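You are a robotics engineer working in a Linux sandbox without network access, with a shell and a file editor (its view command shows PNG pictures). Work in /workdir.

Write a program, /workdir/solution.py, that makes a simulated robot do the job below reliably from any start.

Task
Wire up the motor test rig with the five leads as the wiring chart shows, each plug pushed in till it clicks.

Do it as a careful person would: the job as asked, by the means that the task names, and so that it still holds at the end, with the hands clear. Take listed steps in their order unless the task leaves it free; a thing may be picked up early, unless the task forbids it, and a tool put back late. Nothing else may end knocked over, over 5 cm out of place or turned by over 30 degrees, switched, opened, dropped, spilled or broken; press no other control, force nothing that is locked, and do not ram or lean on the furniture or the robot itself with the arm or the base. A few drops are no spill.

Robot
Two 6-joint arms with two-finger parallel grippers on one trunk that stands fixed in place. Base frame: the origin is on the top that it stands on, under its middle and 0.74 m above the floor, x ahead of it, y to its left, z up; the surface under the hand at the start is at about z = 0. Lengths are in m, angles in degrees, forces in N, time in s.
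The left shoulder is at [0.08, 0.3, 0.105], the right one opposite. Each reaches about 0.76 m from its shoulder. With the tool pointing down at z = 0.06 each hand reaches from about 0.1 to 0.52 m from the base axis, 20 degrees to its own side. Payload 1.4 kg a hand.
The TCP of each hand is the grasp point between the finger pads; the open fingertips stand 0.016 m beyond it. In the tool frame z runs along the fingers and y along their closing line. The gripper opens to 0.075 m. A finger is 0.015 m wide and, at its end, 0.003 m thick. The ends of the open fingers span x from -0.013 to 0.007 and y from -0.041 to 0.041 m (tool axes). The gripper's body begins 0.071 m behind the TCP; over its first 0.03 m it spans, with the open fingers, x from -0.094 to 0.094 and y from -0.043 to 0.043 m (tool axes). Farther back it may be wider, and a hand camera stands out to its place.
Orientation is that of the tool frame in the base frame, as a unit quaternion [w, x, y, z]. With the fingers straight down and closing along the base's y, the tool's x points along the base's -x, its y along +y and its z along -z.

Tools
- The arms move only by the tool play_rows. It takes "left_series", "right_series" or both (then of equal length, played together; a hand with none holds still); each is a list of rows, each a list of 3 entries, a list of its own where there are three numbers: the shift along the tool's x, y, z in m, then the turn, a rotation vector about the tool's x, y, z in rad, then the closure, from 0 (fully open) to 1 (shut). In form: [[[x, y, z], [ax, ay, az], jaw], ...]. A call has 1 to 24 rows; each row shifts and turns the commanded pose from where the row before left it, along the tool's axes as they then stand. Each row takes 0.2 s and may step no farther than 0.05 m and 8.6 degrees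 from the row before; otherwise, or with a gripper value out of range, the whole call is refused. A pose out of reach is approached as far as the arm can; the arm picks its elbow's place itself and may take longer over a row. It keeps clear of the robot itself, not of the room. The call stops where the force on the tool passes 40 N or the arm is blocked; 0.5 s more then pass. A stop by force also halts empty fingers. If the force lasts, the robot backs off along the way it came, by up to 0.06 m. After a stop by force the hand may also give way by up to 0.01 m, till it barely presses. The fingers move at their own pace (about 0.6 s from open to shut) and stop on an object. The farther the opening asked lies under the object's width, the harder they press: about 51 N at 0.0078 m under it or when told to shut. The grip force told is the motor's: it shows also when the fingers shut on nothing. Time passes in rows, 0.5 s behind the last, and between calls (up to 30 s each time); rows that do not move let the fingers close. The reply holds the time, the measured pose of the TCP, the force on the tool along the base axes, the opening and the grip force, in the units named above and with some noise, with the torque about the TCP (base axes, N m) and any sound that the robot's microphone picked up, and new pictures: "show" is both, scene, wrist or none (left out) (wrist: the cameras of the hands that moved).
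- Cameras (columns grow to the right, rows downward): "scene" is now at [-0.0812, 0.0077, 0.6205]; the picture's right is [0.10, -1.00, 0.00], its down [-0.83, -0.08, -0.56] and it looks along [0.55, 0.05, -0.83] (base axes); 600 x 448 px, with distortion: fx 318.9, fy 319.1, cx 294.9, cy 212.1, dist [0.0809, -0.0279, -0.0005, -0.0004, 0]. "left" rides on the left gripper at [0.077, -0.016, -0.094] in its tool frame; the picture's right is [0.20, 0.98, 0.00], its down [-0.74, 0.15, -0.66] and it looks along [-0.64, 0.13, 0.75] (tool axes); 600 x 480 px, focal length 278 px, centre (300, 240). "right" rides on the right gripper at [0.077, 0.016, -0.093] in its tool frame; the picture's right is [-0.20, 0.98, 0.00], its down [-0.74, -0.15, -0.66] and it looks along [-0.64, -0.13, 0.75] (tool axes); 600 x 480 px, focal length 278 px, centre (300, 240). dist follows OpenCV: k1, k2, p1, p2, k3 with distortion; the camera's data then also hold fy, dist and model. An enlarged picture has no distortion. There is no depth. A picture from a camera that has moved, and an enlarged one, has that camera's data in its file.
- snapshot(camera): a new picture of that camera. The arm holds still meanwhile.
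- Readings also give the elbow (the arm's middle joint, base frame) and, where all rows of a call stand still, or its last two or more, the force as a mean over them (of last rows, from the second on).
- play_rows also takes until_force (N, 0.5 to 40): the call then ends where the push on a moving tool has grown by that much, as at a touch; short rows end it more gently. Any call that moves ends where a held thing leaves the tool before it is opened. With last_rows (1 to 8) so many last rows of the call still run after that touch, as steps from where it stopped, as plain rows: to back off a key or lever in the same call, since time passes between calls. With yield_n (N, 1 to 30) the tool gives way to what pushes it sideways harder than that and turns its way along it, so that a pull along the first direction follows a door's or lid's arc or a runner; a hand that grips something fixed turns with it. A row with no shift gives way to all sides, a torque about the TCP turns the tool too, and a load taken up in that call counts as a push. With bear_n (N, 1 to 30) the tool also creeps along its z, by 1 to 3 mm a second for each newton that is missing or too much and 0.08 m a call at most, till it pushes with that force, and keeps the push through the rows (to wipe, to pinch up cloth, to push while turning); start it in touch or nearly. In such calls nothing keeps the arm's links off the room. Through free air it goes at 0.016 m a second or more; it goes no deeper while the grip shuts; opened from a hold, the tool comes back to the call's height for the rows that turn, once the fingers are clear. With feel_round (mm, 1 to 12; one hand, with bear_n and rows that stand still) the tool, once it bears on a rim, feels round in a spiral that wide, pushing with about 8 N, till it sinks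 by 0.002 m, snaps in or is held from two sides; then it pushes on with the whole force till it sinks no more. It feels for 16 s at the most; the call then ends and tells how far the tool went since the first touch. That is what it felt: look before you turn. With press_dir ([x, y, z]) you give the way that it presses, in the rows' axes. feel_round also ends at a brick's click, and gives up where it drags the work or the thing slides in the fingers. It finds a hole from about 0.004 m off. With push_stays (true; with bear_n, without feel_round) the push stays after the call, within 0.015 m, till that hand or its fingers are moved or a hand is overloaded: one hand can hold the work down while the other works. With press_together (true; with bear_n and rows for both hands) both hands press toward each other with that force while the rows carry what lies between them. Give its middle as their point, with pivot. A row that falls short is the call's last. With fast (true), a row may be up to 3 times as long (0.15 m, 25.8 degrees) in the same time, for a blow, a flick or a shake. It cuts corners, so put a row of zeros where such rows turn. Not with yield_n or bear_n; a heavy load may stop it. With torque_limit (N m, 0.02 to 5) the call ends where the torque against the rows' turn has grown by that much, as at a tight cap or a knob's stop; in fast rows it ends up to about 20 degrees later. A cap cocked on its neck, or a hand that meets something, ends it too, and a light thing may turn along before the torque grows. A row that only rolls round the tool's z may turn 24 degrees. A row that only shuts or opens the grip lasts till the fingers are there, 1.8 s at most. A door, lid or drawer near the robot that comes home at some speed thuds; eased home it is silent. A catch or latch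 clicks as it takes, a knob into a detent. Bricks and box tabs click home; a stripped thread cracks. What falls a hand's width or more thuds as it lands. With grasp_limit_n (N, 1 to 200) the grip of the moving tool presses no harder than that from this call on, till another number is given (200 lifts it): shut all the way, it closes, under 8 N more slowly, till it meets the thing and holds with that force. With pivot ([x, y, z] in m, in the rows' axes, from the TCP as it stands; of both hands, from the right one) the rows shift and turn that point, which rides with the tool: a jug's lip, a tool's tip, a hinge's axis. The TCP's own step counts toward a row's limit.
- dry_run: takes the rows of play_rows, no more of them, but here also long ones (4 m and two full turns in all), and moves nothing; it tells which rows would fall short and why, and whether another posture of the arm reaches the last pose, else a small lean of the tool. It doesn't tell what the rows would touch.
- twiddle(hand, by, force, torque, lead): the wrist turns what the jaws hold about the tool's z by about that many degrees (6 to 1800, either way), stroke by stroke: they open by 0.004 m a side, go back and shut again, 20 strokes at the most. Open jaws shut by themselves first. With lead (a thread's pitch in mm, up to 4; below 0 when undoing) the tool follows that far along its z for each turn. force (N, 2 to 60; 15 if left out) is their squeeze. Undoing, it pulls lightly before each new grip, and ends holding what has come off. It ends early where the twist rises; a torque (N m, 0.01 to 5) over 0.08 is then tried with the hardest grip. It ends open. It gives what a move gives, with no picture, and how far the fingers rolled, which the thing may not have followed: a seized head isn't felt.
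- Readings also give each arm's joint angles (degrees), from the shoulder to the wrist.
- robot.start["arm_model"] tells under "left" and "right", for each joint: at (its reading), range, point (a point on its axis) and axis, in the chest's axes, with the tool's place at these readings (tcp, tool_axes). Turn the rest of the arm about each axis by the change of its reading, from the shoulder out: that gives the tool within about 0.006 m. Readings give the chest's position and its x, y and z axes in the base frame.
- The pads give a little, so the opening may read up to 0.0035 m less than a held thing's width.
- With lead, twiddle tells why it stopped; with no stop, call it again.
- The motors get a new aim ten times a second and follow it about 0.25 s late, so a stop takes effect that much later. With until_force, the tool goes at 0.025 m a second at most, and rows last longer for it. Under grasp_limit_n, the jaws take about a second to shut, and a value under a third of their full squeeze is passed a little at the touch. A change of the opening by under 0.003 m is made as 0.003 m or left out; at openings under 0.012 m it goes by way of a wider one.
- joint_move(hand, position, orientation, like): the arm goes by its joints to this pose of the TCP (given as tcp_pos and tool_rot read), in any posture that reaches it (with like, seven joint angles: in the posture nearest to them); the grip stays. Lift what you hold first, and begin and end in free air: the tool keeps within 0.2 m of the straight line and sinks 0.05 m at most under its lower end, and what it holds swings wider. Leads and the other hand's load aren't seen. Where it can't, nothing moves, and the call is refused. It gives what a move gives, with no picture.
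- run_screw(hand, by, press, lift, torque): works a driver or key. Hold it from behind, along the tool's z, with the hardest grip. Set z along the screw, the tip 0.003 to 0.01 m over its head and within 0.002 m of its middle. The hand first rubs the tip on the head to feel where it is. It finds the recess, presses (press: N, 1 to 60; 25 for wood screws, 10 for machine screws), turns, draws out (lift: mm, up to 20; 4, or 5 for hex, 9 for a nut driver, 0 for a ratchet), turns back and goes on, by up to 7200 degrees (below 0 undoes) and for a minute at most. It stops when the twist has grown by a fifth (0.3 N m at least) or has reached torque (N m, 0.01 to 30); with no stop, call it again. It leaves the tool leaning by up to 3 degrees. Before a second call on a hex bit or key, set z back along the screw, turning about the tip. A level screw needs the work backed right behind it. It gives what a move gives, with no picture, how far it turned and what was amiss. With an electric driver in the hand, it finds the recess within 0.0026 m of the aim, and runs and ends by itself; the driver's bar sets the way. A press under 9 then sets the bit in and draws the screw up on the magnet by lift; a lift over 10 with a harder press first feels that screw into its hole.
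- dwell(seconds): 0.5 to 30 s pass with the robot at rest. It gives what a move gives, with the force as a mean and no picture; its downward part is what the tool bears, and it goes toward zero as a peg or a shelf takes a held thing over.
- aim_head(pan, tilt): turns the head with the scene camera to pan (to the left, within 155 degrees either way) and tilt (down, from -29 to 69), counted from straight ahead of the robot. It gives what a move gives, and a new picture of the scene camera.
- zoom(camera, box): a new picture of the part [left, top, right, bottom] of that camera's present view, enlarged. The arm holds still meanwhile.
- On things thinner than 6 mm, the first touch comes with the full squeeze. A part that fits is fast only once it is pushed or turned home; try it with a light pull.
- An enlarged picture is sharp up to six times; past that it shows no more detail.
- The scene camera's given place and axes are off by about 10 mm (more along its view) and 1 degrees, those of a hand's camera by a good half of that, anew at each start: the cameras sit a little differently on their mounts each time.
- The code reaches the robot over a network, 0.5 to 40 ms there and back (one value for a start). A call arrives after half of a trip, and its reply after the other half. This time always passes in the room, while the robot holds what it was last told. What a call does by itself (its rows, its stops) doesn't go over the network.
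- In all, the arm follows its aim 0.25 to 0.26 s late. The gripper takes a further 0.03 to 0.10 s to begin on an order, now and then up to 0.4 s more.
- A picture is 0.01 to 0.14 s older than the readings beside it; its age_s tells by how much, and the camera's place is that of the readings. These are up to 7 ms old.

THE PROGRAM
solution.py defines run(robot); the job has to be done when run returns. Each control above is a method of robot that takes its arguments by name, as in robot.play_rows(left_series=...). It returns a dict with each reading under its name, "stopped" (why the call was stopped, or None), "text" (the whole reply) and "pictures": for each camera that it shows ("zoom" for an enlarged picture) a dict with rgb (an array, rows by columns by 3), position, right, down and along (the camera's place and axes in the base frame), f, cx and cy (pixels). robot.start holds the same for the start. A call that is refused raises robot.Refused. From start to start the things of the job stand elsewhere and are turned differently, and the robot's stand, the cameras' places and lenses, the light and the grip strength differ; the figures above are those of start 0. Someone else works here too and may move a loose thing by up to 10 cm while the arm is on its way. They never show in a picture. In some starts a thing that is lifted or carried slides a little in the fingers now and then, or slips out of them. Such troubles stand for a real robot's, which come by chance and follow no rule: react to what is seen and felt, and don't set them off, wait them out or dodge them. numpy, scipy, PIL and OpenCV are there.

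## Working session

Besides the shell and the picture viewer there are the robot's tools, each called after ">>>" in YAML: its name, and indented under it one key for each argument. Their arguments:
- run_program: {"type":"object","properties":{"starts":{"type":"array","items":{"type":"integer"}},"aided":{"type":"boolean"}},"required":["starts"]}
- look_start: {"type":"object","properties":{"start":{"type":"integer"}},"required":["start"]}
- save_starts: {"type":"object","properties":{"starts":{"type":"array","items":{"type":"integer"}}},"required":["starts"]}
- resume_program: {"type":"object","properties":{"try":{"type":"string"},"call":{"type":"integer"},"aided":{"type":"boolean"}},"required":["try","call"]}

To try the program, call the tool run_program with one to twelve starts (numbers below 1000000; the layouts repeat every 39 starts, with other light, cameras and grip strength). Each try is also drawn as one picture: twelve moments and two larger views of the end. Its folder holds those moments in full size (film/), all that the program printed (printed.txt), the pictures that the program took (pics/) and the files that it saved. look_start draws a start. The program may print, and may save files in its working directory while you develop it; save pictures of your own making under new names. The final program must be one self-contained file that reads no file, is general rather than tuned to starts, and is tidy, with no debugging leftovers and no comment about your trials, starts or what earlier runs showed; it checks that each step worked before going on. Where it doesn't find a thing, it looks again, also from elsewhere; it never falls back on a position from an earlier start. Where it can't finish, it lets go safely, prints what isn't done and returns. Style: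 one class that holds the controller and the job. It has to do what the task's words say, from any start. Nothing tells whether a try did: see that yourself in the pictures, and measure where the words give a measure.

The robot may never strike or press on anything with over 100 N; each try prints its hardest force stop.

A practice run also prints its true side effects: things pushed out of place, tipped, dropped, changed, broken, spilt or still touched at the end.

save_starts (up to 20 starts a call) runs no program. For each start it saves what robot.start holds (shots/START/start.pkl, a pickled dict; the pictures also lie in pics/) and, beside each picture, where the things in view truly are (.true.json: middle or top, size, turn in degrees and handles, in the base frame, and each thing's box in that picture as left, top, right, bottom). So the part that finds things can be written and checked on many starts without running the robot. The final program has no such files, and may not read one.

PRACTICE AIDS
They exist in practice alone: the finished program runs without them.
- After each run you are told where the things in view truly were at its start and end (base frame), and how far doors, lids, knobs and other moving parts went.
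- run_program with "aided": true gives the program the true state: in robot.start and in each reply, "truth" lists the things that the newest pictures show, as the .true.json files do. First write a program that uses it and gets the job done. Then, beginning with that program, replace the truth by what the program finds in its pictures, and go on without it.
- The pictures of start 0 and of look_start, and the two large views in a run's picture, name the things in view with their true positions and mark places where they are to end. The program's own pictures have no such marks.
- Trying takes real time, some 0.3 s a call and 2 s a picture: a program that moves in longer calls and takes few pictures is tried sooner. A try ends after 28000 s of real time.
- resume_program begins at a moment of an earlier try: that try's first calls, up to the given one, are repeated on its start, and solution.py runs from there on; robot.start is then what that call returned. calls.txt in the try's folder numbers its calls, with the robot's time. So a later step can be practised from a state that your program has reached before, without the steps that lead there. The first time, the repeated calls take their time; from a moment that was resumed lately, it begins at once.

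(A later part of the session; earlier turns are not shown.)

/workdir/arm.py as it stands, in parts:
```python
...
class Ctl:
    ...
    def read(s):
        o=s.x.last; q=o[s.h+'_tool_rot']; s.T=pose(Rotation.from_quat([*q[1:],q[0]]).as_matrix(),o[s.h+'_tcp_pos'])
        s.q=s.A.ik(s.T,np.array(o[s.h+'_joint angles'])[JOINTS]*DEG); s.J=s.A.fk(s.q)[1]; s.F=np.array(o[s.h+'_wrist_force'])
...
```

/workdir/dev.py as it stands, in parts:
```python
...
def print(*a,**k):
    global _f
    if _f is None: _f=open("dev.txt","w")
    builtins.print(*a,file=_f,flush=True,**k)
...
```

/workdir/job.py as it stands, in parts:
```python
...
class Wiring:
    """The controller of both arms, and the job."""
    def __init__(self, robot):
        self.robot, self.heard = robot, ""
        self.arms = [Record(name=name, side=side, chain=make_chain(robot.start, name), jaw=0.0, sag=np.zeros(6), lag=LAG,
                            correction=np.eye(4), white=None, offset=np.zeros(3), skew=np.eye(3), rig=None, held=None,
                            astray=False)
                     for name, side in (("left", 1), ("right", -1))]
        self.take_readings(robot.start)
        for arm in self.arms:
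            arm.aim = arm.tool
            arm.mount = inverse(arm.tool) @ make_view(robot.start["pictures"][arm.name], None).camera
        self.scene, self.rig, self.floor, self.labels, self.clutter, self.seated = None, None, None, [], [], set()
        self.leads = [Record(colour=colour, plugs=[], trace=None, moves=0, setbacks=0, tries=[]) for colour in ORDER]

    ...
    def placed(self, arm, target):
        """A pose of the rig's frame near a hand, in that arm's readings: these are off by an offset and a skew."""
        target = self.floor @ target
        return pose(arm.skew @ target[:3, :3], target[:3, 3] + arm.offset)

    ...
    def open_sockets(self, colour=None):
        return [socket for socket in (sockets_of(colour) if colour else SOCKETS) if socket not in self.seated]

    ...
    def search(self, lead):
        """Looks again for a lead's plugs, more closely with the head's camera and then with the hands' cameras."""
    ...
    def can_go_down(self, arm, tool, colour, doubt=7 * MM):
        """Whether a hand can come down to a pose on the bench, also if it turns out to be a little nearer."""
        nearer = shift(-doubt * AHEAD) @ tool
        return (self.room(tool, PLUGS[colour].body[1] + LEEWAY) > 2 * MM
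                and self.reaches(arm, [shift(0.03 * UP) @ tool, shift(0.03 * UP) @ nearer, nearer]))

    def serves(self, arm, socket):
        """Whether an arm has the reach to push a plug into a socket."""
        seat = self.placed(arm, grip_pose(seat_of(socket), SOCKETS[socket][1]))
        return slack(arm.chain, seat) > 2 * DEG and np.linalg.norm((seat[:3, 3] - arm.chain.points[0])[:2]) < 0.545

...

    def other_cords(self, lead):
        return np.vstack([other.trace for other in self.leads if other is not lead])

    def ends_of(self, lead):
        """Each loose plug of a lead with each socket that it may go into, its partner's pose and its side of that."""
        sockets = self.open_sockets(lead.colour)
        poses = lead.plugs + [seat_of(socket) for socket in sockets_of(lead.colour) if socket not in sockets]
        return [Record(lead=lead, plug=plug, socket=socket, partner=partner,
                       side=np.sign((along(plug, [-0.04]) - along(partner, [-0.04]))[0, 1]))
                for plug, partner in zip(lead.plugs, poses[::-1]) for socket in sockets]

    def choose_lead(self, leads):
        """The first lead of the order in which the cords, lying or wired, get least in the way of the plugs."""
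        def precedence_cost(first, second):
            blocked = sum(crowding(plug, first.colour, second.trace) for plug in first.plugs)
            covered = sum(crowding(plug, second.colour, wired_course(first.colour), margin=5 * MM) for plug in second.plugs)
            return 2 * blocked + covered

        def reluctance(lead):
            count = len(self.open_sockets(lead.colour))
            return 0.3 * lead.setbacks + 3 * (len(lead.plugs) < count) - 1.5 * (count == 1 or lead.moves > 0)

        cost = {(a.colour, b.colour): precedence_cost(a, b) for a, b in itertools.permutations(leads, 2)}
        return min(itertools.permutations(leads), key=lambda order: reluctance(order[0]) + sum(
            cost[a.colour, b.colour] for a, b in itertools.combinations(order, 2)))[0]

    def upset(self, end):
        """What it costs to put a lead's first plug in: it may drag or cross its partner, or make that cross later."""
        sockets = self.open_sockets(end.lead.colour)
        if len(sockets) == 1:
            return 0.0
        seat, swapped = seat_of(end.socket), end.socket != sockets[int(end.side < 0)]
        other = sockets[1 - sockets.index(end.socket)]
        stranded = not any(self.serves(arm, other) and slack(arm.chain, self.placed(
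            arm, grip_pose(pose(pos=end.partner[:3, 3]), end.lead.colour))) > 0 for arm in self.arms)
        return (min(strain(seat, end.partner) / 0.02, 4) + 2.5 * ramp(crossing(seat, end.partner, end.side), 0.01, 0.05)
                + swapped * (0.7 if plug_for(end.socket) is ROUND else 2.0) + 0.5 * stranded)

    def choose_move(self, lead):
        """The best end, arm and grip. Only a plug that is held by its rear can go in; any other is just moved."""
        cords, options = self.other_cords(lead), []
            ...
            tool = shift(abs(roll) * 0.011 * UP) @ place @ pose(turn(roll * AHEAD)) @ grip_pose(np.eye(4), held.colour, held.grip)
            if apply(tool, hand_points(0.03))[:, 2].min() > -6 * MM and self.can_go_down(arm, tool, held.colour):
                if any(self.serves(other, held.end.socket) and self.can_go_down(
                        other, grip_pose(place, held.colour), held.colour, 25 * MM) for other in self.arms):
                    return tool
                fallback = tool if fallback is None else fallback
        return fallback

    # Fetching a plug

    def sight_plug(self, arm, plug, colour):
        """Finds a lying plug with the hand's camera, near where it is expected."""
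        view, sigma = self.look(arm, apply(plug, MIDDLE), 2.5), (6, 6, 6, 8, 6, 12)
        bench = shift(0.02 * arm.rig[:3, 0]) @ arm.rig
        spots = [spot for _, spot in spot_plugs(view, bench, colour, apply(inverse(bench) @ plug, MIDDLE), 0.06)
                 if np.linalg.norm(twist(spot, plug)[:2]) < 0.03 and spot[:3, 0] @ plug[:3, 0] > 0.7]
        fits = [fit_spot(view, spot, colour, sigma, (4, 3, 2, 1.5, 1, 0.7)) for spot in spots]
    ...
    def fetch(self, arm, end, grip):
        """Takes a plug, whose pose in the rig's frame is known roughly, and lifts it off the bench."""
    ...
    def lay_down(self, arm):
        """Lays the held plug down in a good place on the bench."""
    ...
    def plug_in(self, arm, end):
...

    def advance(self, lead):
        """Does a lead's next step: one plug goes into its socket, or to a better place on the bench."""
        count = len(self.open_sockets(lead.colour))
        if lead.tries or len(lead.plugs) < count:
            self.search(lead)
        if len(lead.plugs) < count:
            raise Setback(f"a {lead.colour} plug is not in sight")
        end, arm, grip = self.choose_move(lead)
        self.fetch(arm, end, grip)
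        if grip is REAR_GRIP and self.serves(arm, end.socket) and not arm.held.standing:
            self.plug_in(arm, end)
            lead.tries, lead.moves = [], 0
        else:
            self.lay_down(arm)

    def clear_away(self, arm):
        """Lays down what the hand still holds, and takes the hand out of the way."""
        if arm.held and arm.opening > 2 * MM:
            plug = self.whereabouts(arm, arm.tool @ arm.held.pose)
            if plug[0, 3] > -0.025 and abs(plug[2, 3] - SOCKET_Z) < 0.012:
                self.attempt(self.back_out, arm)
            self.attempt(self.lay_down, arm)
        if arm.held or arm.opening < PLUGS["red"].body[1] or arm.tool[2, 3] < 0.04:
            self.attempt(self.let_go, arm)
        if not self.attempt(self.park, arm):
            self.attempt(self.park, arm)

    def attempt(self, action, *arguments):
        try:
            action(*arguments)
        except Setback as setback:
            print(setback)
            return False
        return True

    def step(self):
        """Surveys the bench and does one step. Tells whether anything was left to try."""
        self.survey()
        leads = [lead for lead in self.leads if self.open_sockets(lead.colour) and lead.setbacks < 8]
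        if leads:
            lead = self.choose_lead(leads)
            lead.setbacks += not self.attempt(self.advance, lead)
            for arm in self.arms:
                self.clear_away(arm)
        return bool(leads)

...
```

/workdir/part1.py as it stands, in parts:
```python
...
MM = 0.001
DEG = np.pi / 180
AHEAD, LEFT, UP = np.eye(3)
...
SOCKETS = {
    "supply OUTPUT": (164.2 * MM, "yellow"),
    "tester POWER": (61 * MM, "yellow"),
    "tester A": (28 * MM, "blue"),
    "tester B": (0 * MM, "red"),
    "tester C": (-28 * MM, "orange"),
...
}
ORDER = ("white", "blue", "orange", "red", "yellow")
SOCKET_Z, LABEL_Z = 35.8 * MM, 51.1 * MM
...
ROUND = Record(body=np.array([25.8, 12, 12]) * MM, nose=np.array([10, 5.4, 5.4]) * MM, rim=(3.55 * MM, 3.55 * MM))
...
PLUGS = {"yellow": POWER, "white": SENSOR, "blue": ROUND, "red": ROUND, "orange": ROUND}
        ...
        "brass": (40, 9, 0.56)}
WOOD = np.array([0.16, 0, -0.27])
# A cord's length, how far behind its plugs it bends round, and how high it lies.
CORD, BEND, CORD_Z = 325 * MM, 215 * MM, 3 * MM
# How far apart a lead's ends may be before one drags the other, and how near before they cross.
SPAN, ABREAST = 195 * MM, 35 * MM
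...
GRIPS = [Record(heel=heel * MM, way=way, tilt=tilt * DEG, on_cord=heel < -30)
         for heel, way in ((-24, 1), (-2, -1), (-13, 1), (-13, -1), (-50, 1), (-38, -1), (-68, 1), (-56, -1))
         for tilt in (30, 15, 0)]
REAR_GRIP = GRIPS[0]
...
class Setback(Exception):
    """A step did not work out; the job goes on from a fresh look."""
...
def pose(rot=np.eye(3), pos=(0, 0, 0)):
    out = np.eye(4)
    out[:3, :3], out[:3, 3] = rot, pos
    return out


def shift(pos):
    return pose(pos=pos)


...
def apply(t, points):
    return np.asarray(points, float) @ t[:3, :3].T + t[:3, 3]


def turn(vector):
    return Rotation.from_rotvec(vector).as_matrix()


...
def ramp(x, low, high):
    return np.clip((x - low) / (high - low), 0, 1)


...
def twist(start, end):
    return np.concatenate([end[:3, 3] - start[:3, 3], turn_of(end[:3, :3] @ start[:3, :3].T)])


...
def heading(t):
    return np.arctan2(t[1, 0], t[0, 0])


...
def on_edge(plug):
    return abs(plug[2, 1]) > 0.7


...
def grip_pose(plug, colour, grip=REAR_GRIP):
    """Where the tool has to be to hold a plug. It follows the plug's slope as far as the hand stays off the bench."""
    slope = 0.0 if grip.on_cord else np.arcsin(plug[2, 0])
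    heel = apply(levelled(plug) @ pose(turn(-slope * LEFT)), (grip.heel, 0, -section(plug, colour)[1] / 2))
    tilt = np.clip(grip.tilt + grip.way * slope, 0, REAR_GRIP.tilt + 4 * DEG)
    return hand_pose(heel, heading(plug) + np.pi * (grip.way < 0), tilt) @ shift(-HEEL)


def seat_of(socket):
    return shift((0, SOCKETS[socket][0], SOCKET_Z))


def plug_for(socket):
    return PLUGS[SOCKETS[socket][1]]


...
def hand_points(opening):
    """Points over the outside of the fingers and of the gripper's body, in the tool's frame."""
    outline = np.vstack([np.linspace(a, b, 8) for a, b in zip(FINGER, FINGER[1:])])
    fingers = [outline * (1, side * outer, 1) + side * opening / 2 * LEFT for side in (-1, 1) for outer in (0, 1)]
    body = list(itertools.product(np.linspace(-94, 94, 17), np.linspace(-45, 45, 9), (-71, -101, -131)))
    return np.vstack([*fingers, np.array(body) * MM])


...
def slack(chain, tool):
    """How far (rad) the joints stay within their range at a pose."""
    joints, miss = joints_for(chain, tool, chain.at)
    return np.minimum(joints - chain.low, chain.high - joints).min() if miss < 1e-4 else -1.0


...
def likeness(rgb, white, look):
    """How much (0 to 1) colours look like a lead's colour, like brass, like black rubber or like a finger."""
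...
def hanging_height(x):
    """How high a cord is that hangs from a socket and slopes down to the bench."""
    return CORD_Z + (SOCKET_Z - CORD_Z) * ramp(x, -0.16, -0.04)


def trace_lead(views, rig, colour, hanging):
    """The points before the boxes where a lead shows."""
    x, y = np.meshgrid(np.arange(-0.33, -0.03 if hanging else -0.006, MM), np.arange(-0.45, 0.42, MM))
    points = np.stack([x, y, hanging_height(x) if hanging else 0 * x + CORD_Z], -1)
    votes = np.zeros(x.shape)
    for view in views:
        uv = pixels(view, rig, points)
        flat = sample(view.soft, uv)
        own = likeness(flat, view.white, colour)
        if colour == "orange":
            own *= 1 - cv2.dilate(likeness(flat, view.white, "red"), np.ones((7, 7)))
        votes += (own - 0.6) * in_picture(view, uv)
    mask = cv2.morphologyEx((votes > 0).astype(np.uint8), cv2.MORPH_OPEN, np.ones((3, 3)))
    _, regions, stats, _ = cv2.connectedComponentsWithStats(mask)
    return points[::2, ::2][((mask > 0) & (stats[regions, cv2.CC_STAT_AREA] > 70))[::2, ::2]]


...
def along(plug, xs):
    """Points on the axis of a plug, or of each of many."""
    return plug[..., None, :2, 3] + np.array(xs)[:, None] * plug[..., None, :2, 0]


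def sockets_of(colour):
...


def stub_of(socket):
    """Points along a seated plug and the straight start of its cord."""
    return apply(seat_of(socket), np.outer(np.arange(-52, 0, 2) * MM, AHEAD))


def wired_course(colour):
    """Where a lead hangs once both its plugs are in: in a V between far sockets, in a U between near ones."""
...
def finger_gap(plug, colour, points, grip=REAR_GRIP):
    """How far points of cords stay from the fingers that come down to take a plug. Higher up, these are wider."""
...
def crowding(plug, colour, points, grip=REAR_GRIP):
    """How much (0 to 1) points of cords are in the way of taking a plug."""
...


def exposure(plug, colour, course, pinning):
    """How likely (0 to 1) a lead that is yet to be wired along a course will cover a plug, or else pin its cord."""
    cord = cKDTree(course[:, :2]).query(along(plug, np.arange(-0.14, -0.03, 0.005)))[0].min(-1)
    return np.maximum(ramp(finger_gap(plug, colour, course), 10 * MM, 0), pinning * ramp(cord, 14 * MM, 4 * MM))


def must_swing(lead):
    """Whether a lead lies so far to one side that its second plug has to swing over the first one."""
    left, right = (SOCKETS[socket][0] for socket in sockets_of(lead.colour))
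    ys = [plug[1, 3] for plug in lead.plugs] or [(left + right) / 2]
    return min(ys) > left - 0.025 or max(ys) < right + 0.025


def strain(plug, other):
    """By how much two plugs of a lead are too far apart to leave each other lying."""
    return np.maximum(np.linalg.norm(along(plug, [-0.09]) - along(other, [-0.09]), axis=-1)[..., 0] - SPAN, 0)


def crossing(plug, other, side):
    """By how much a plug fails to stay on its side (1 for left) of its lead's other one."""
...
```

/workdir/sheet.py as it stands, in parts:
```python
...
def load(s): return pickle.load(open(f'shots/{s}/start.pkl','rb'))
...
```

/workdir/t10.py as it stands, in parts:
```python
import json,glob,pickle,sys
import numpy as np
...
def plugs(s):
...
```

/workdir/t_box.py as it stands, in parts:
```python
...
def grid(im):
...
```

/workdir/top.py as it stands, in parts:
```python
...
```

```bash
cd /workdir; python3 - <<'E'
s=open('part1.py').read()
a=s.index('def must_swing'); b=s.index('def strain')
s=s[:a]+'''def settled(plug, socket):
    """Where its stiff cord pushes a lying plug when the lead's other one goes into a socket."""
    bend = apply(seat_of(socket), -BEND * AHEAD)
    x, y = (plug[:3, 3] - bend)[:2]
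    rot = turn(1.1 * np.arctan2(y, x) * UP)
    return pose(rot, bend + min(0.1 + 0.5 * np.hypot(x, y), 0.2) * rot[:, 0])


'''+s[b:]
s=s.replace('''def stub_of(socket):
    """Points along a seated plug and the straight start of its cord."""
    return apply(seat_of(socket), np.outer(np.arange(-52, 0, 2) * MM, AHEAD))
''','''def stub_of(socket, length=52 * MM):
    """Points along a seated plug and the straight start of its cord."""
    x = np.arange(-length, 0, 2 * MM)
    return np.stack([x, 0 * x + SOCKETS[socket][0], hanging_height(x)], 1)
''')
s=s.replace('''def exposure(plug, colour, course, pinning):
    """How likely (0 to 1) a lead that is yet to be wired along a course will cover a plug, or else pin its cord."""
    cord = cKDTree(course[:, :2]).query(along(plug, np.arange(-0.14, -0.03, 0.005)))[0].min(-1)
    return np.maximum(ramp(finger_gap(plug, colour, course), 10 * MM, 0), pinning * ramp(cord, 14 * MM, 4 * MM))
''','''def exposure(plug, end, other):
    """How likely (0 to 1) wiring another lead is to cover a plug, or to pin down a cord that has to swing over."""
    course = wired_course(other.colour)
    cord = cKDTree(course[:, :2]).query(along(plug, np.arange(-0.14, -0.03, 0.005)))[0].min(-1)
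    return np.maximum(ramp(finger_gap(plug, end.lead.colour, course), 10 * MM, 0),
                      (1.0 if end.swapped else 0.2) * ramp(cord, 14 * MM, 4 * MM))
''')
open('part1.py','w').write(s)

s=open('part2.py').read()
s=s.replace("self.leads = [Record(colour=colour, plugs=[], trace=None, moves=0, setbacks=0, tries=[]) for colour in ORDER]",
"self.leads = [Record(colour=colour, plugs=[], trace=None, moves=0, shifts=0, setbacks=0, tries=[]) for colour in ORDER]\n        self.order = self.leads")
a=s.index('    def other_cords'); b=s.index('    # Fetching a plug')
s=s[:a]+'''    def other_cords(self, lead):
        return np.vstack([*(other.trace for other in self.leads if other is not lead), *map(stub_of, self.seated)])

    def ends_of(self, lead):
        """Each loose plug of a lead with each socket that it may go into.

        An end also tells its partner's pose, its own side of that, whether the two have to swap sides, and how the
        lead's loose plugs will lie when they are taken if this one goes first.
        """
        both, sockets, ends = sockets_of(lead.colour), self.open_sockets(lead.colour), []
        poses = lead.plugs + [seat_of(socket) for socket in both if socket not in sockets]
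        for (plug, partner), socket in itertools.product(zip(lead.plugs, poses[::-1]), sockets):
            side = np.sign((along(plug, [-0.04]) - along(partner, [-0.04]))[0, 1])
            ends.append(Record(lead=lead, plug=plug, socket=socket, partner=partner, side=side,
                               swapped=socket != both[int(side < 0)], taken=[plug, settled(partner, socket)][:len(sockets)]))
        return ends

    def upset(self, end):
        """What it costs to put a lead's first plug in: it may drag, cross or bury its partner, or make that cross later."""
        colour, seat = end.lead.colour, seat_of(end.socket)
        if len(end.taken) == 1:
            return 0.0
        other, = set(sockets_of(colour)) - {end.socket}
        stranded = not any(self.serves(arm, other) and slack(arm.chain, self.placed(
            arm, grip_pose(pose(pos=end.partner[:3, 3]), colour))) > 0 for arm in self.arms)
        return (min(strain(seat, end.partner) / 0.02, 4) + 6 * ramp(crossing(seat, end.partner, end.side), 0.02, 0.06)
                + 1.2 * crowding(end.taken[1], colour, np.vstack([stub_of(end.socket, 0.11), self.wired_cords()]))
                + end.swapped * (0.7 if plug_for(end.socket) is ROUND else 2.0) + 0.5 * stranded)

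    def wired_cords(self):
        return np.vstack([np.zeros((0, 3)), *(lead.trace for lead in self.leads if not self.open_sockets(lead.colour))])

    def plan(self, leads):
        """Orders the leads, and picks an end to begin each with, so that the cords get least in the way of the plugs."""
        def cost(end, order):
            place = order.index(end.lead.colour)
            return end.upset + sum(map(end.covered.get, order[:place])) + sum(map(end.blocked.get, order[place + 1:]))

        def total(order):
            first = by_colour[order[0]]
            count = len(self.open_sockets(first.colour))
            return (sum(min((cost(end, order) for end in ends[colour]), default=0) for colour in order)
                    + 0.1 * sum(ORDER.index(a) > ORDER.index(b) for a, b in itertools.combinations(order, 2))
                    + 0.3 * first.setbacks + 5 * (len(first.plugs) < count) - 2.5 * (count == 1 or first.moves > 0))

        by_colour, ends = {lead.colour: lead for lead in leads}, {lead.colour: self.ends_of(lead) for lead in leads}
        for end in itertools.chain(*ends.values()):
            end.upset = self.upset(end)
            end.covered = {other.colour: sum(weight * exposure(plug, end, other) for weight, plug in zip((1, 1.5), end.taken))
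                           for other in leads}
            end.blocked = {other.colour: sum(weight * crowding(plug, end.lead.colour, other.trace)
                                             for weight, plug in zip((2, 0.7), end.taken)) for other in leads}
        best = min(itertools.permutations(by_colour), key=total)
        self.order = [by_colour[colour] for colour in best]
        return [min(ends[colour], key=lambda end: cost(end, best)) for colour in best[1:] if ends[colour]]

    def endangered(self, beginnings):
        """The ends that have to be moved away before the next lead is wired, and for which there is a safer place."""
        found = []
        for first in beginnings:
            for end in self.ends_of(first.lead):
                is_first = end.plug is first.plug
                if is_first == (end.socket == first.socket) and first.lead.shifts < 3:
                    now, later, moved = (exposure(plug, end, self.order[0])
                                         for plug in (end.plug, first.taken[not is_first], next(self.places_for(end))))
                    found += [end] * int(min(now, later) > 0.5 > moved)
        return found

    def choose_move(self, ends, waiting):
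        """The best end, arm and grip. Only a plug that is held by its rear can go in; any other is just moved."""
        options = []
        for end in ends:
            lead, cords = end.lead, self.other_cords(end.lead)
            cost = 0 if waiting else self.upset(end) + abs(end.plug[1, 3] - SOCKETS[end.socket][0]) + 1.5 * on_edge(end.partner)
            tries = [t for t in lead.tries if np.linalg.norm(twist(t.plug, end.plug)[:2]) < 0.012]
            for arm, grip in itertools.product(self.arms, GRIPS):
                direct = grip is REAR_GRIP and (waiting or self.serves(arm, end.socket) and not on_edge(end.plug))
                goal = end.plug[1, 3] if waiting else SOCKETS[end.socket][0]
                across = -arm.side * apply(self.floor, (end.plug[1, 3] + goal) / 2 * LEFT)[1]
                options.append((cost + across + 2 * crowding(end.plug, lead.colour, cords, grip)
                                + (0 if direct else 1.1 + 0.4 * lead.moves + 0.6 * grip.on_cord + 0.01 * GRIPS.index(grip))
                                + sum(0.55 * (t.grip.heel == grip.heel) + 0.25 * (t.arm is arm) for t in tries)
                                + sum(0.15 for t in lead.tries if t.arm is arm and t.socket == end.socket), end, arm, grip))
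        for _, end, arm, grip in sorted(options, key=lambda option: option[0]):
            if self.can_go_down(arm, grip_pose(end.plug, end.lead.colour, grip), end.lead.colour):
                return end, arm, grip
        raise Setback(f"no arm can take a {ends[0].lead.colour} plug")

    def places_for(self, end):
        """Places on the bench for a plug, best first. It comes to lie pointing away from the bend of its cord."""
        colour, bend = end.lead.colour, along(end.partner, [-BEND])[0]
        x, y = (grid.ravel() for grid in np.meshgrid(np.arange(-0.18, -0.035, 0.008), np.arange(-0.36, 0.27, 0.008)))
        yaw = np.arctan2(y - bend[1], x - bend[0])
        places = np.tile(np.eye(4), (len(x), 1, 1))
        places[:, :3, :3] = turn(np.outer(yaw, UP))
        places[:, :3, 3] = np.stack([x, y, 0 * x + PLUGS[colour].body[2] / 2], 1)
        partner = apply(end.partner, np.outer(np.arange(-0.06, 0.01, 0.004), AHEAD))
        gap = finger_gap(places, colour, np.vstack([self.other_cords(end.lead)[::2], partner]))
        earlier = itertools.takewhile(lambda lead: lead is not end.lead, self.order)
        cost = (2 * ramp(gap, 7 * MM, 0) + 1.5 * ramp(gap, 20 * MM, 6 * MM) + sum(2.5 * exposure(places, end, o) for o in earlier)
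                + strain(places, end.partner) / 0.05 + crossing(places, end.partner, end.side) / 0.02
                + ((np.hypot(x - bend[0], y - bend[1]) - 0.18) / 0.06) ** 2
                + (yaw / (55 * DEG)) ** 2 + ((x + 0.065) / 0.09) ** 2 + abs(y - SOCKETS[end.socket][0]) / 0.3
                + sum(0.5 * ramp(np.hypot(x - t.plug[0, 3], y - t.plug[1, 3]), 0.03, 0.01) for t in end.lead.tries))
        for _ in range(20):
            k = cost.argmin()
            yield places[k]
            cost[np.hypot(x - x[k], y - y[k]) < 0.018] = np.inf

    def drop_off(self, arm):
        """The tool's pose for leaving the held plug where it can be taken again. One on its edge is to tip over."""
        held, fallback = arm.held, None
        rolls = np.array((-48, 48) if held.standing else (0,))[::1 if held.end.lead.moves % 4 < 2 else -1] * DEG
        places = list(self.places_for(held.end))
        unturned = [pose(turn(heading(held.end.plug) * UP), place[:3, 3]) for place in places]
        for place, roll in itertools.product(places + unturned, rolls):
            tool = shift(abs(roll) * 0.011 * UP) @ place @ pose(turn(roll * AHEAD)) @ grip_pose(np.eye(4), held.colour, held.grip)
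            if apply(tool, hand_points(0.03))[:, 2].min() > -6 * MM and self.can_go_down(arm, tool, held.colour):
                if any(self.serves(other, held.end.socket) and self.can_go_down(
                        other, grip_pose(place, held.colour), held.colour, 25 * MM) for other in self.arms):
                    return tool
                fallback = tool if fallback is None else fallback
        return fallback

'''+s[b:]
a=s.index('    def advance'); b=s.index('    def clear_away')
s=s[:a]+'''    def advance(self, lead):
        """Does a lead's next step: one plug goes into its socket, or to a better place on the bench."""
        count = len(self.open_sockets(lead.colour))
        if lead.tries or len(lead.plugs) < count:
            self.search(lead)
        if len(lead.plugs) < count:
            raise Setback(f"a {lead.colour} plug is not in sight")
        end, arm, grip = self.choose_move(self.ends_of(lead), waiting=False)
        self.fetch(arm, end, grip)
        if grip is REAR_GRIP and self.serves(arm, end.socket) and not arm.held.standing:
            self.plug_in(arm, end)
            lead.tries, lead.moves = [], 0
        else:
            self.lay_down(arm)

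    def make_way(self, ends):
        """Moves one of these plugs to where it can wait for its turn."""
        lead = ends[0].lead
        lead.shifts += 1
        end, arm, grip = self.choose_move([end for end in ends if end.lead is lead], waiting=True)
        self.fetch(arm, end, grip)
        self.lay_down(arm)
        lead.tries, lead.moves = [], 0

'''+s[b:]
s=s.replace('''            lead = self.choose_lead(leads)
            lead.setbacks += not self.attempt(self.advance, lead)
''','''            ends = self.endangered(self.plan(leads))
            if ends:
                self.attempt(self.make_way, ends)
            else:
                self.order[0].setbacks += not self.attempt(self.advance, self.order[0])
''')
open('part2.py','w').write(s)
E
cat part1.py part2.py > job.py
cat > t19.py <<'E'
from job import *
import pickle,time
L=pickle.load(open('tmp/layouts.pkl','rb'))
class R:
    def dry_run(s,**k): return dict(text='')
short=lambda p:'(%.0f,%.0f,%.0f°)'%(p[0,3]*1e3,p[1,3]*1e3,heading(p)/DEG)
for s,(rig,found,tr) in L.items():
    r=R(); r.start=pickle.load(open(f'shots/{s}/start.pkl','rb')); r.Refused=KeyError
    w=Wiring(r); w.rig=w.floor=shift((0.392,rig[1,3],0))
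    for l in w.leads: l.plugs=found[l.colour]; l.trace=np.c_[tr[l.colour],0*tr[l.colour][:,0]+0.003][::3]
    out=[]; t=time.time()
    for k in range(14):
        leads=[l for l in w.leads if w.open_sockets(l.colour) and len(l.plugs)==2]
        if not leads: break
        ends=w.endangered(w.plan(leads))
        if ends:
            l=ends[0].lead; l.shifts+=1; e,arm,g=w.choose_move([e for e in ends if e.lead is l],True); p=next(w.places_for(e))
            out.append(f'[{l.colour[0]}{short(e.plug)}>{short(p)}]'); l.plugs=[p if q is e.plug else q for q in l.plugs]
            l.trace=np.vstack([apply(q,np.outer(np.arange(-.17,0.01,.003),AHEAD)) for q in l.plugs])
        else:
            l=w.order[0]; e,arm,g=w.choose_move(w.ends_of(l),False)
            c2=crowding(e.taken[1],l.colour,np.vstack([w.other_cords(l),stub_of(e.socket,.11)]))
            out.append(l.colour[0]+'RL'[int(e.side>0)]+('x' if e.swapped else '')+('' if g is REAR_GRIP else '*')+('!' if crowding(e.plug,l.colour,w.other_cords(l),g)>.4 else '')+('?' if c2>.4 else '')+(' U%.1f'%w.upset(e) if w.upset(e)>2 else ''))
            w.seated|=set(sockets_of(l.colour)); l.plugs=[]; l.trace=wired_course(l.colour)
    print(s,*out)
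print(time.time()-t)
E
python3 t19.py
```

```text
0 [o(-55,23,3°)>(-84,32,-5°)] bR wR rLx oRx yR
1 [b(-62,-154,-23°)>(-100,-8,31°)] wR bR oRx rLx yR
2 [b(-57,-175,-28°)>(-92,-200,-52°)] wR! bR? rR*? U6.0 oRx yR
3 [b(-107,-152,-13°)>(-148,-48,31°)] wR bR oRx rLx yR
4 [o(-64,-9,-9°)>(-92,0,-26°)] bR? wL oRx? rLx yR
5 [b(-89,-163,16°)>(-164,-120,41°)] wR [r(-45,-262,-15°)>(-108,-176,27°)] oRx bR? rLx yR
6 [b(-63,-159,-6°)>(-140,-168,8°)] wR [o(-38,16,-9°)>(-76,24,-21°)] bLx oRx rLx yL
7 [b(-86,-144,-6°)>(-140,-40,39°)] wR [o(-52,56,172°)>(-76,32,-15°)] bR oRx rLx yR
8 [b(-87,-174,-26°)>(-156,-40,30°)] wL bR oRx* rLx yL
9 wR bR oRx rLx yR
10 [b(-80,-132,9°)>(-60,-112,23°)] wR bR oRx rLx yL
11 [b(-95,-137,2°)>(-148,-160,10°)] [o(-94,-69,-25°)>(-124,-56,-40°)] wR [o(-73,-21,-24°)>(-100,48,-10°)] bR? rLx oRx yR
12 [b(-47,-155,-1°)>(-124,-168,14°)] wR [o(-78,16,39°)>(-108,0,23°)] bLx oRx rLx yL
13 wR [o(-57,18,24°)>(-100,0,-3°)] bR oRx rLx yL
14 wR bR oRx rLx yR
15 [b(-142,-128,2°)>(-140,-168,-19°)] [w(-51,-54,-21°)>(-108,-40,-6°)] rR [b(-143,-75,5°)>(-164,-112,-4°)] wL oRx bL yR
16 [b(-113,-160,-17°)>(-124,-176,-10°)] wL [o(-36,58,26°)>(-84,24,4°)] bLx oRx rLx yR
17 [b(-50,-143,-5°)>(-148,-24,53°)] wR bR oRx rLx yL
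18 [b(-73,-153,5°)>(-116,-168,14°)] wL [b(-71,-204,2°)>(-116,-216,1°)] oRx bR? rLx yL
19 [b(-73,-162,-12°)>(-116,-208,-44°)] wR oRx bR rLx
20 [b(-40,-175,-1°)>(-44,-192,9°)] wR [o(-33,38,-7°)>(-100,-16,-43°)] bLx oRx rLx yL
21 bR wR oRx rLx
22 wL bLx oRx rLx yL
23 [b(-82,-170,-34°)>(-100,-32,17°)] wR? oRx bR rLx yR*
24 wR bR oRx*? rLx
25 [b(-129,-145,-32°)>(-156,-56,8°)] wR oRx bR rLx yR
26 [b(-88,-137,13°)>(-116,-168,22°)] wR [o(-41,37,-14°)>(-76,40,-34°)] bR? oRx rLx yL
27 wL [o(-65,30,9°)>(-84,24,-11°)] bR oRx rLx yL
28 [w(-76,-33,20°)>(-124,-40,0°)] oRx bL wR* rLx yL
29 [w(-99,-50,20°)>(-140,-56,40°)] bR wL oRx rLx yR
30 wR rLx* oRx bR yL
31 [b(-100,-140,15°)>(-60,-104,30°)] wR bR oRx* rLx yR
32 [b(-134,-74,-10°)>(-156,-8,22°)] [b(-145,-126,-10°)>(-148,-176,-23°)] wR bR rLx? yL?
33 [b(-113,-162,2°)>(-116,-176,13°)] wR [o(-66,18,17°)>(-100,0,-4°)] bLx oRx rLx yL
34 [w(-77,-33,-1°)>(-124,-40,13°)] bR wL oRx rLx yL
35 [b(-93,-175,-25°)>(-68,-184,-12°)] wR bLx oRx rLx yL
36 [o(-47,55,34°)>(-84,32,18°)] bR wR oRx rLx yR
37 [b(-88,-137,28°)>(-180,-120,65°)] wR [o(-60,7,7°)>(-100,-8,-7°)] bR oRx rLx yL
38 [b(-80,-166,-21°)>(-116,-208,-47°)] wR bR rLx? oRx yL
4.682384252548218
```

```bash
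cd /workdir; python3 - <<'E'
s=open('part1.py').read()
s=s.replace('''    rot = turn(1.1 * np.arctan2(y, x) * UP)
''','''    rot = turn((np.arctan2(y, x) + 2.2 * np.sign(y) * max(0.175 - np.hypot(x, y), 0)) * UP)
''')
s=s.replace('ORDER = ("white", "blue", "orange", "red", "yellow")','''# The order to wire in if nothing speaks against it, and how awkward it is to get each lead from under the others.
ORDER = ("white", "blue", "orange", "red", "yellow")
AWKWARD = {"white": 0.6, "blue": 1.5, "orange": 0.8, "red": 1.2, "yellow": 1.0}''')
open('part1.py','w').write(s)
s=open('part2.py').read()
s=s.replace('''            end.covered = {other.colour: sum(weight * exposure(plug, end, other) for weight, plug in zip((1, 1.5), end.taken))
                           for other in leads}
''','''            end.covered = {other.colour: AWKWARD[end.lead.colour] * sum(exposure(plug, end, other) for plug in end.taken)
                           for other in leads}
''')
s=s.replace('''                + (yaw / (55 * DEG)) ** 2 + ((x + 0.065) / 0.09) ** 2 + abs(y - SOCKETS[end.socket][0]) / 0.3
''','''                + (yaw / (55 * DEG)) ** 2 + ((x + 0.065) / 0.09) ** 2 + abs(y - SOCKETS[end.socket][0]) / 0.3
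                + bool(earlier) * ((y - end.plug[1, 3]) / 0.04) ** 2
''')
s=s.replace("earlier = itertools.takewhile(lambda lead: lead is not end.lead, self.order)","earlier = list(itertools.takewhile(lambda lead: lead is not end.lead, self.order))")
s=s.replace("np.arange(-0.18, -0.035, 0.008)","np.arange(-0.176, -0.03, 0.008)")
open('part2.py','w').write(s)
E
cat part1.py part2.py > job.py; python3 t19.py
```

```text
0 [o(-55,23,3°)>(-80,24,-7°)] bR wR rLx oRx yR
1 [b(-62,-154,-23°)>(-88,-96,6°)] wR bR oRx rLx yR
2 wR bL rR*? U6.0 oRx yR
3 [w(-49,-17,7°)>(-120,-16,29°)] bR wR oRx rLx yR
4 [o(-64,-9,-9°)>(-88,0,-25°)] bR? wL oRx? rLx yR
5 [b(-89,-163,16°)>(-160,-128,38°)] wR [r(-45,-262,-15°)>(-120,-264,-4°)] oRx bR? rLx yR
6 [o(-38,16,-9°)>(-80,16,-24°)] bLx wR oRx rLx yL
7 [b(-86,-144,-6°)>(-152,-160,5°)] wR [o(-52,56,172°)>(-72,56,-7°)] bR oRx rLx yR
8 [b(-87,-174,-26°)>(-56,-184,-14°)] wL bLx oRx* rLx yL
9 wR bR oRx rLx yR
10 [b(-80,-132,9°)>(-144,-152,22°)] wR bR oRx rLx yL
11 [o(-94,-69,-25°)>(-136,-64,-44°)] wR [o(-73,-21,-24°)>(-112,-16,-30°)] bR rLx oL? yR
12 [b(-47,-155,-1°)>(-120,-168,13°)] wR [o(-78,16,39°)>(-112,0,24°)] bLx oRx rLx yL
13 [b(-124,-120,-0°)>(-160,-136,11°)] wR oRx bR? rLx yL
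14 [b(-150,-137,0°)>(-80,-112,15°)] wL? bR oRx rLx yR
15 [o(-79,-6,-9°)>(-96,0,-21°)] bR* rR wR oRx yR
16 [o(-36,58,26°)>(-72,48,11°)] bR wR oRx rLx yR
17 [b(-50,-143,-5°)>(-152,-152,15°)] wR bR oRx rLx yL
18 [o(-39,27,-12°)>(-80,32,2°)] [o(-50,-22,-13°)>(-104,-16,-12°)] bR wL oRx rLx yL
19 wR [o(-45,31,12°)>(-80,32,-5°)] bL oRx rLx
20 [w(-77,-115,-9°)>(-136,-112,-29°)] [o(-33,38,-7°)>(-40,56,-17°)] bLx wR oRx rLx yL
21 bR wR oRx rLx
22 bR wR oRx rLx yL
23 [w(-41,-17,-14°)>(-104,-8,-0°)] [o(-40,49,-3°)>(-88,48,-23°)] bR wR? oRx rLx yR*
24 [b(-124,-117,-12°)>(-176,-128,-1°)] wR bR oRx*? rLx
25 wR [o(-80,0,6°)>(-104,0,-7°)] bR oRx rLx yR
26 [b(-88,-137,13°)>(-112,-168,21°)] wR [o(-41,37,-14°)>(-72,40,-33°)] bR? oRx rLx yL
27 [b(-140,-128,22°)>(-104,-104,35°)] wL [o(-65,30,9°)>(-88,32,-9°)] bR? oRx rLx yL
28 [w(-76,-33,20°)>(-120,-40,0°)] [o(-63,7,-8°)>(-88,8,-25°)] bR wL oRx rLx yL
29 [b(-106,-150,32°)>(-120,-160,46°)] wL bLx oRx rLx yL
30 wR rLx* oRx bR yL
31 wR bR oRx* rLx yR
32 [b(-134,-74,-10°)>(-160,-16,20°)] [b(-145,-126,-10°)>(-136,-168,-19°)] wL bR rLx? yL?
33 [b(-113,-162,2°)>(-112,-176,13°)] wR [o(-66,18,17°)>(-96,16,1°)] bLx oRx rLx yL
34 [w(-77,-33,-1°)>(-128,-40,14°)] bR wL oRx rLx yL
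35 bR wR oRx rLx yL
36 [o(-47,55,34°)>(-80,40,20°)] bR wR oRx rLx yR
37 [b(-88,-137,28°)>(-176,-120,64°)] wR [o(-60,7,7°)>(-96,8,-2°)] bR oRx rLx yL
38 [b(-80,-166,-21°)>(-144,-200,-51°)] wR bR rLx oRx yL
4.933353662490845
```

```bash
cd /workdir; sed -i 's/"white": 0.6, "blue": 1.5,/"white": 0.7, "blue": 2.5,/' part1.py; cat part1.py part2.py > job.py; python3 t19.py
```

```text
0 [o(-55,23,3°)>(-80,24,-7°)] bR wR rLx oRx yR
1 [b(-62,-154,-23°)>(-88,-96,6°)] bL? wR oRx rLx yR
2 wR bL rR*? U6.0 oRx yR
3 [w(-49,-17,7°)>(-120,-16,29°)] bR wR oRx rLx yR
4 [o(-64,-9,-9°)>(-88,0,-25°)] bR? wL oRx? rLx yR
5 [b(-89,-163,16°)>(-160,-128,38°)] wR [r(-45,-262,-15°)>(-120,-264,-4°)] oRx bR? rLx yR
6 [o(-38,16,-9°)>(-80,16,-24°)] bLx wR oRx rLx yL
7 [b(-86,-144,-6°)>(-152,-160,5°)] wR [o(-52,56,172°)>(-72,56,-7°)] bR oRx rLx yR
8 [b(-87,-174,-26°)>(-56,-184,-14°)] wL bLx oRx* rLx yL
9 wR bR oRx rLx yR
10 [b(-80,-132,9°)>(-144,-152,22°)] wR bR oRx rLx yL
11 [o(-94,-69,-25°)>(-136,-64,-44°)] wR [o(-73,-21,-24°)>(-112,-16,-30°)] bR rLx oL? yR
12 [b(-47,-155,-1°)>(-120,-168,13°)] wR [o(-78,16,39°)>(-112,0,24°)] bLx oRx rLx yL
13 [b(-124,-120,-0°)>(-160,-136,11°)] oRx [w(-87,-31,-18°)>(-112,-24,-8°)] [w(-107,-79,-22°)>(-128,-72,-21°)] bR wR? rLx yL
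14 [b(-150,-137,0°)>(-80,-112,15°)] wL? bR oRx rLx yR
15 [o(-79,-6,-9°)>(-96,0,-21°)] bR* rR wR oRx yR
16 [o(-36,58,26°)>(-72,48,11°)] bR wR oRx rLx yR
17 [b(-50,-143,-5°)>(-152,-152,15°)] wR bR oRx rLx yL
18 [o(-39,27,-12°)>(-80,32,2°)] [o(-50,-22,-13°)>(-104,-16,-12°)] bR wL oRx rLx yL
19 wR [o(-45,31,12°)>(-80,32,-5°)] bL oRx rLx
20 [w(-77,-115,-9°)>(-136,-112,-29°)] [o(-33,38,-7°)>(-40,56,-17°)] bLx wR oRx rLx yL
21 bR wR oRx rLx
22 bR wR oRx rLx yL
23 [w(-41,-17,-14°)>(-104,-8,-0°)] [o(-40,49,-3°)>(-88,48,-23°)] bR wR? oRx rLx yR*
24 [b(-124,-117,-12°)>(-176,-128,-1°)] wR bR oRx*? rLx
25 wR [o(-80,0,6°)>(-104,0,-7°)] bR oRx rLx yR
26 [b(-88,-137,13°)>(-112,-168,21°)] wR [o(-41,37,-14°)>(-72,40,-33°)] bR? oRx rLx yL
27 [b(-140,-128,22°)>(-104,-104,35°)] wL [o(-65,30,9°)>(-88,32,-9°)] bR? oRx rLx yL
28 [w(-76,-33,20°)>(-120,-40,0°)] [o(-63,7,-8°)>(-88,8,-25°)] bR wL oRx rLx yL
29 [w(-99,-50,20°)>(-144,-56,40°)] [w(-81,-100,20°)>(-120,-112,24°)] bR wR oRx rLx yL
30 wR rLx* oRx bR yL
31 wR bR oRx* rLx yR
32 [w(-91,-32,20°)>(-120,-8,42°)] bL wL rLx? yL?
33 [b(-113,-162,2°)>(-96,-176,12°)] wR [o(-66,18,17°)>(-96,16,1°)] bLx oRx rLx yL
34 [w(-77,-33,-1°)>(-128,-40,14°)] bR wL oRx rLx yL
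35 bR wR oRx rLx yL
36 [o(-47,55,34°)>(-80,40,20°)] bR wR oRx rLx yR
37 [b(-88,-137,28°)>(-176,-120,64°)] wR [o(-60,7,7°)>(-96,8,-2°)] bR oRx rLx yL
38 bL? wR rLx oRx yL
3.312424659729004
```

```bash
cd /workdir; cat > t20.py <<'E'
exec(open('t19.py').read().split('for s,(rig')[0])
import sys
for s in map(int,sys.argv[1:]):
    rig,found,tr=L[s]
    r=R(); r.start=pickle.load(open(f'shots/{s}/start.pkl','rb')); r.Refused=KeyError
    w=Wiring(r); w.rig=w.floor=shift((0.392,rig[1,3],0))
    for l in w.leads: l.plugs=found[l.colour]; l.trace=np.c_[tr[l.colour],0*tr[l.colour][:,0]+0.003][::3]
    print('==',s)
    for l in w.leads[:2]:
        for e in w.ends_of(l):
            if w.upset(e)<3: print(l.colour,e.socket,*map(short,e.taken),'U%.1f'%w.upset(e),'cov',{o.colour[0]:[round(float(exposure(p,e,o)),1) for p in e.taken] for o in w.leads[:3] if o is not l},'blk',{o.colour[0]:[round(float(crowding(p,l.colour,o.trace)),1) for p in e.taken] for o in w.leads[:3] if o is not l})
E
python3 t20.py 7 10 17 26 37
```

```text
== 7
white tester SENSOR (-60,-48,-8°) (-48,-115,-18°) U0.0 cov {'b': [0.7, 0.2], 'o': [1.0, 0.2]} blk {'b': [0.0, 0.0], 'o': [0.0, 0.0]}
white tester SENSOR (-69,-100,-9°) (-39,-39,7°) U2.9 cov {'b': [1.0, 1.0], 'o': [1.0, 1.0]} blk {'b': [0.0, 0.0], 'o': [0.0, 0.0]}
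white motor SENSOR (-69,-100,-9°) (-55,-44,34°) U0.0 cov {'b': [0.7, 0.2], 'o': [1.0, 1.0]} blk {'b': [0.0, 0.0], 'o': [0.0, 0.0]}
blue tester A (-86,-144,-6°) (-119,-147,-61°) U1.9 cov {'w': [1.0, 1.0], 'o': [1.0, 1.0]} blk {'w': [1.0, 1.0], 'o': [0.0, 0.0]}
blue motor A (-86,-144,-6°) (-56,-217,-11°) U1.9 cov {'w': [1.0, 0.0], 'o': [1.0, 1.0]} blk {'w': [1.0, 0.4], 'o': [0.0, 0.0]}
blue motor A (-92,-196,-6°) (-60,-121,23°) U0.0 cov {'w': [0.0, 1.0], 'o': [1.0, 0.2]} blk {'w': [1.0, 1.0], 'o': [0.0, 0.0]}
== 10
white tester SENSOR (-69,-25,21°) (-33,-78,-5°) U1.2 cov {'b': [1.0, 0.2], 'o': [0.9, 0.5]} blk {'b': [0.0, 0.0], 'o': [0.0, 0.0]}
white tester SENSOR (-50,-73,23°) (-47,-10,17°) U2.0 cov {'b': [1.0, 1.0], 'o': [1.0, 1.0]} blk {'b': [0.0, 0.0], 'o': [0.0, 0.0]}
white motor SENSOR (-50,-73,23°) (-67,-23,41°) U0.0 cov {'b': [0.2, 1.0], 'o': [1.0, 1.0]} blk {'b': [0.0, 0.0], 'o': [0.0, 0.0]}
blue tester A (-80,-132,9°) (-103,-138,-56°) U1.9 cov {'w': [1.0, 0.7], 'o': [0.7, 1.0]} blk {'w': [1.0, 0.9], 'o': [0.0, 0.0]}
blue motor A (-72,-183,7°) (-59,-112,26°) U0.0 cov {'w': [0.0, 0.5], 'o': [1.0, 0.2]} blk {'w': [1.0, 0.0], 'o': [0.0, 0.0]}
== 17
white tester SENSOR (-74,-23,-33°) (-63,-91,-11°) U3.0 cov {'b': [1.0, 0.2], 'o': [0.0, 1.0]} blk {'b': [0.0, 0.0], 'o': [0.0, 0.0]}
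white tester SENSOR (-105,-67,-33°) (-51,-6,19°) U2.0 cov {'b': [1.0, 1.0], 'o': [0.0, 1.0]} blk {'b': [0.0, 0.0], 'o': [0.0, 0.0]}
white motor SENSOR (-105,-67,-33°) (-71,-20,43°) U0.0 cov {'b': [1.0, 1.0], 'o': [0.0, 0.9]} blk {'b': [0.0, 0.0], 'o': [0.0, 0.0]}
blue tester A (-50,-143,-5°) (-98,-135,-54°) U1.5 cov {'w': [1.0, 0.5], 'o': [0.2, 1.0]} blk {'w': [1.0, 1.0], 'o': [0.0, 0.0]}
blue motor A (-55,-195,-3°) (-36,-137,15°) U0.0 cov {'w': [0.0, 1.0], 'o': [1.0, 0.2]} blk {'w': [1.0, 1.0], 'o': [0.0, 0.0]}
== 26
white tester SENSOR (-59,-19,26°) (-25,-67,-2°) U1.4 cov {'b': [1.0, 0.2], 'o': [1.0, 0.7]} blk {'b': [0.0, 0.0], 'o': [0.0, 0.0]}
white tester SENSOR (-36,-66,25°) (-42,-9,17°) U2.0 cov {'b': [1.0, 1.0], 'o': [1.0, 1.0]} blk {'b': [0.0, 0.0], 'o': [0.0, 0.0]}
white motor SENSOR (-36,-66,25°) (-63,-23,41°) U0.0 cov {'b': [0.2, 1.0], 'o': [0.6, 1.0]} blk {'b': [0.0, 0.0], 'o': [0.0, 0.0]}
blue tester A (-88,-137,13°) (-108,-141,-58°) U2.7 cov {'w': [1.0, 1.0], 'o': [1.0, 1.0]} blk {'w': [1.0, 0.9], 'o': [0.0, 0.0]}
blue motor A (-78,-189,13°) (-64,-113,26°) U0.0 cov {'w': [0.0, 0.5], 'o': [1.0, 0.2]} blk {'w': [1.0, 0.9], 'o': [0.0, 0.0]}
== 37
white tester SENSOR (-57,-40,1°) (-38,-99,-12°) U0.0 cov {'b': [0.9, 0.2], 'o': [1.0, 0.2]} blk {'b': [0.0, 0.0], 'o': [0.0, 0.0]}
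white tester SENSOR (-56,-91,1°) (-38,-31,10°) U2.0 cov {'b': [1.0, 1.0], 'o': [1.0, 1.0]} blk {'b': [0.0, 0.0], 'o': [0.0, 0.0]}
white motor SENSOR (-56,-91,1°) (-55,-38,36°) U0.0 cov {'b': [0.2, 0.2], 'o': [1.0, 1.0]} blk {'b': [0.0, 0.0], 'o': [0.0, 0.0]}
blue motor A (-64,-183,28°) (-64,-113,26°) U0.0 cov {'w': [0.0, 0.5], 'o': [1.0, 0.2]} blk {'w': [1.0, 0.8], 'o': [0.0, 0.0]}
```

```bash
cd /workdir; python3 - <<'E'
s=open('part1.py').read()
s=s.replace('''        if colour == "orange":
            own *= 1 - cv2.dilate(likeness(flat, view.white, "red"), np.ones((7, 7)))
''','''        if colour in FRINGES:
            own *= 1 - cv2.dilate(likeness(flat, view.white, FRINGES[colour]), np.ones((7, 7)))
''')
s=s.replace('''WOOD = np.array([0.16, 0, -0.27])
''','''WOOD = np.array([0.16, 0, -0.27])
# On wood, the blurred edge of a red thing looks orange, and that of a blue one white.
FRINGES = {"orange": "red", "white": "blue"}
''')
open('part1.py','w').write(s)
s=open('t19.py').read()
s=s.replace("l.trace=np.c_[tr[l.colour],0*tr[l.colour][:,0]+0.003][::3]","l.trace=tr[l.colour]")
open('t19.py','w').write(s)
E
sed -i 's/l.trace=np.c_\[tr\[l.colour\],0\*tr\[l.colour\]\[:,0\]+0.003\]\[::3\]/l.trace=tr[l.colour]/' t20.py; sed -i 's/"white": 0.7, "blue": 2.5,/"white": 0.7, "blue": 2.0,/' part1.py; cat part1.py part2.py > job.py; python3 t18.py >/dev/null; python3 t19.py
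```

```text
0 [o(-55,23,3°)>(-80,24,-7°)] bR wR rLx oRx yR
1 bL? wR oRx rLx yR
2 wR bL rR*? U6.0 oRx yR
3 [w(-49,-17,7°)>(-120,-16,29°)] bR wR oRx rLx yR
4 [o(-64,-9,-9°)>(-88,0,-25°)] bR? wL oRx? rLx yR
5 [w(-62,-49,-9°)>(-128,-48,6°)] [r(-45,-262,-15°)>(-136,-256,-1°)] oRx bR wL rLx yR
6 [o(-38,16,-9°)>(-80,16,-24°)] bR wR oRx rLx yL
7 [w(-60,-48,-8°)>(-128,-48,6°)] [o(-52,56,172°)>(-72,56,-7°)] bR wL oRx rLx yR
8 [w(-106,-101,-28°)>(-144,-96,-49°)] [w(-97,-56,-33°)>(-120,-48,-35°)] bR wL? oRx* rLx yL
9 wR bR oRx rLx yR
10 [b(-80,-132,9°)>(-168,-144,29°)] [w(-69,-25,21°)>(-128,-24,48°)] bR wR oRx rLx yL
11 [o(-94,-69,-25°)>(-136,-64,-44°)] wR [o(-73,-21,-24°)>(-112,-16,-30°)] bR rLx oL? yR
12 [w(-78,-112,18°)>(-120,-120,1°)] [w(-83,-60,17°)>(-120,-88,10°)] [o(-78,16,39°)>(-112,0,24°)] bR wL? oRx rLx yL
13 [b(-124,-120,-0°)>(-160,-136,11°)] oRx [w(-87,-31,-18°)>(-112,-24,-8°)] [w(-107,-79,-22°)>(-128,-72,-21°)] bR wR? rLx yL
14 [w(-104,-76,7°)>(-128,-80,-5°)] bR? wR? oRx rLx yR
15 [o(-79,-6,-9°)>(-88,0,-20°)] bL rR wR oRx yR
16 [o(-36,58,26°)>(-72,48,11°)] bR wR oRx rLx yR
17 [b(-50,-143,-5°)>(-40,-112,17°)] wR bR oRx rLx yL
18 [o(-39,27,-12°)>(-80,32,2°)] [o(-50,-22,-13°)>(-104,-16,-12°)] bR wL oRx rLx yL
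19 wR [o(-45,31,12°)>(-80,32,-5°)] bL oRx rLx
20 [w(-77,-115,-9°)>(-136,-112,-29°)] [o(-33,38,-7°)>(-40,56,-17°)] bLx wR oRx rLx yL
21 bR wR oRx rLx
22 bR wR oRx rLx yL
23 [w(-41,-17,-14°)>(-104,-8,-0°)] [o(-40,49,-3°)>(-88,48,-23°)] bR wR? oRx rLx yR*
24 bR? wR oRx*? rLx
25 wR [o(-80,0,6°)>(-104,0,-7°)] bR oRx rLx yR
26 wR [o(-41,37,-14°)>(-72,40,-33°)] bR oRx rLx yL
27 [w(-71,-38,-23°)>(-120,-32,-3°)] [o(-65,30,9°)>(-88,32,-9°)] bR wL oRx rLx yL
28 [w(-76,-33,20°)>(-120,-40,0°)] [o(-63,7,-8°)>(-88,8,-25°)] bR wL oRx rLx yL
29 [b(-106,-150,32°)>(-120,-160,46°)] wL bLx oRx rLx yL
30 wR rR oRx bR yL
31 wR bR oRx* rLx yR
32 [w(-91,-32,20°)>(-120,-8,42°)] bL wL rLx? yL?
33 [o(-66,18,17°)>(-96,16,1°)] bR? wR oRx rLx yL
34 [w(-77,-33,-1°)>(-128,-40,14°)] bR wL oRx rLx yL
35 bR wR oRx rLx yL
36 [o(-47,55,34°)>(-80,40,20°)] bL? wR oRx rLx yR
37 [o(-60,7,7°)>(-96,8,-2°)] bR wR oRx rLx yL
38 bR wR rLx oRx yL
2.8056111335754395
```

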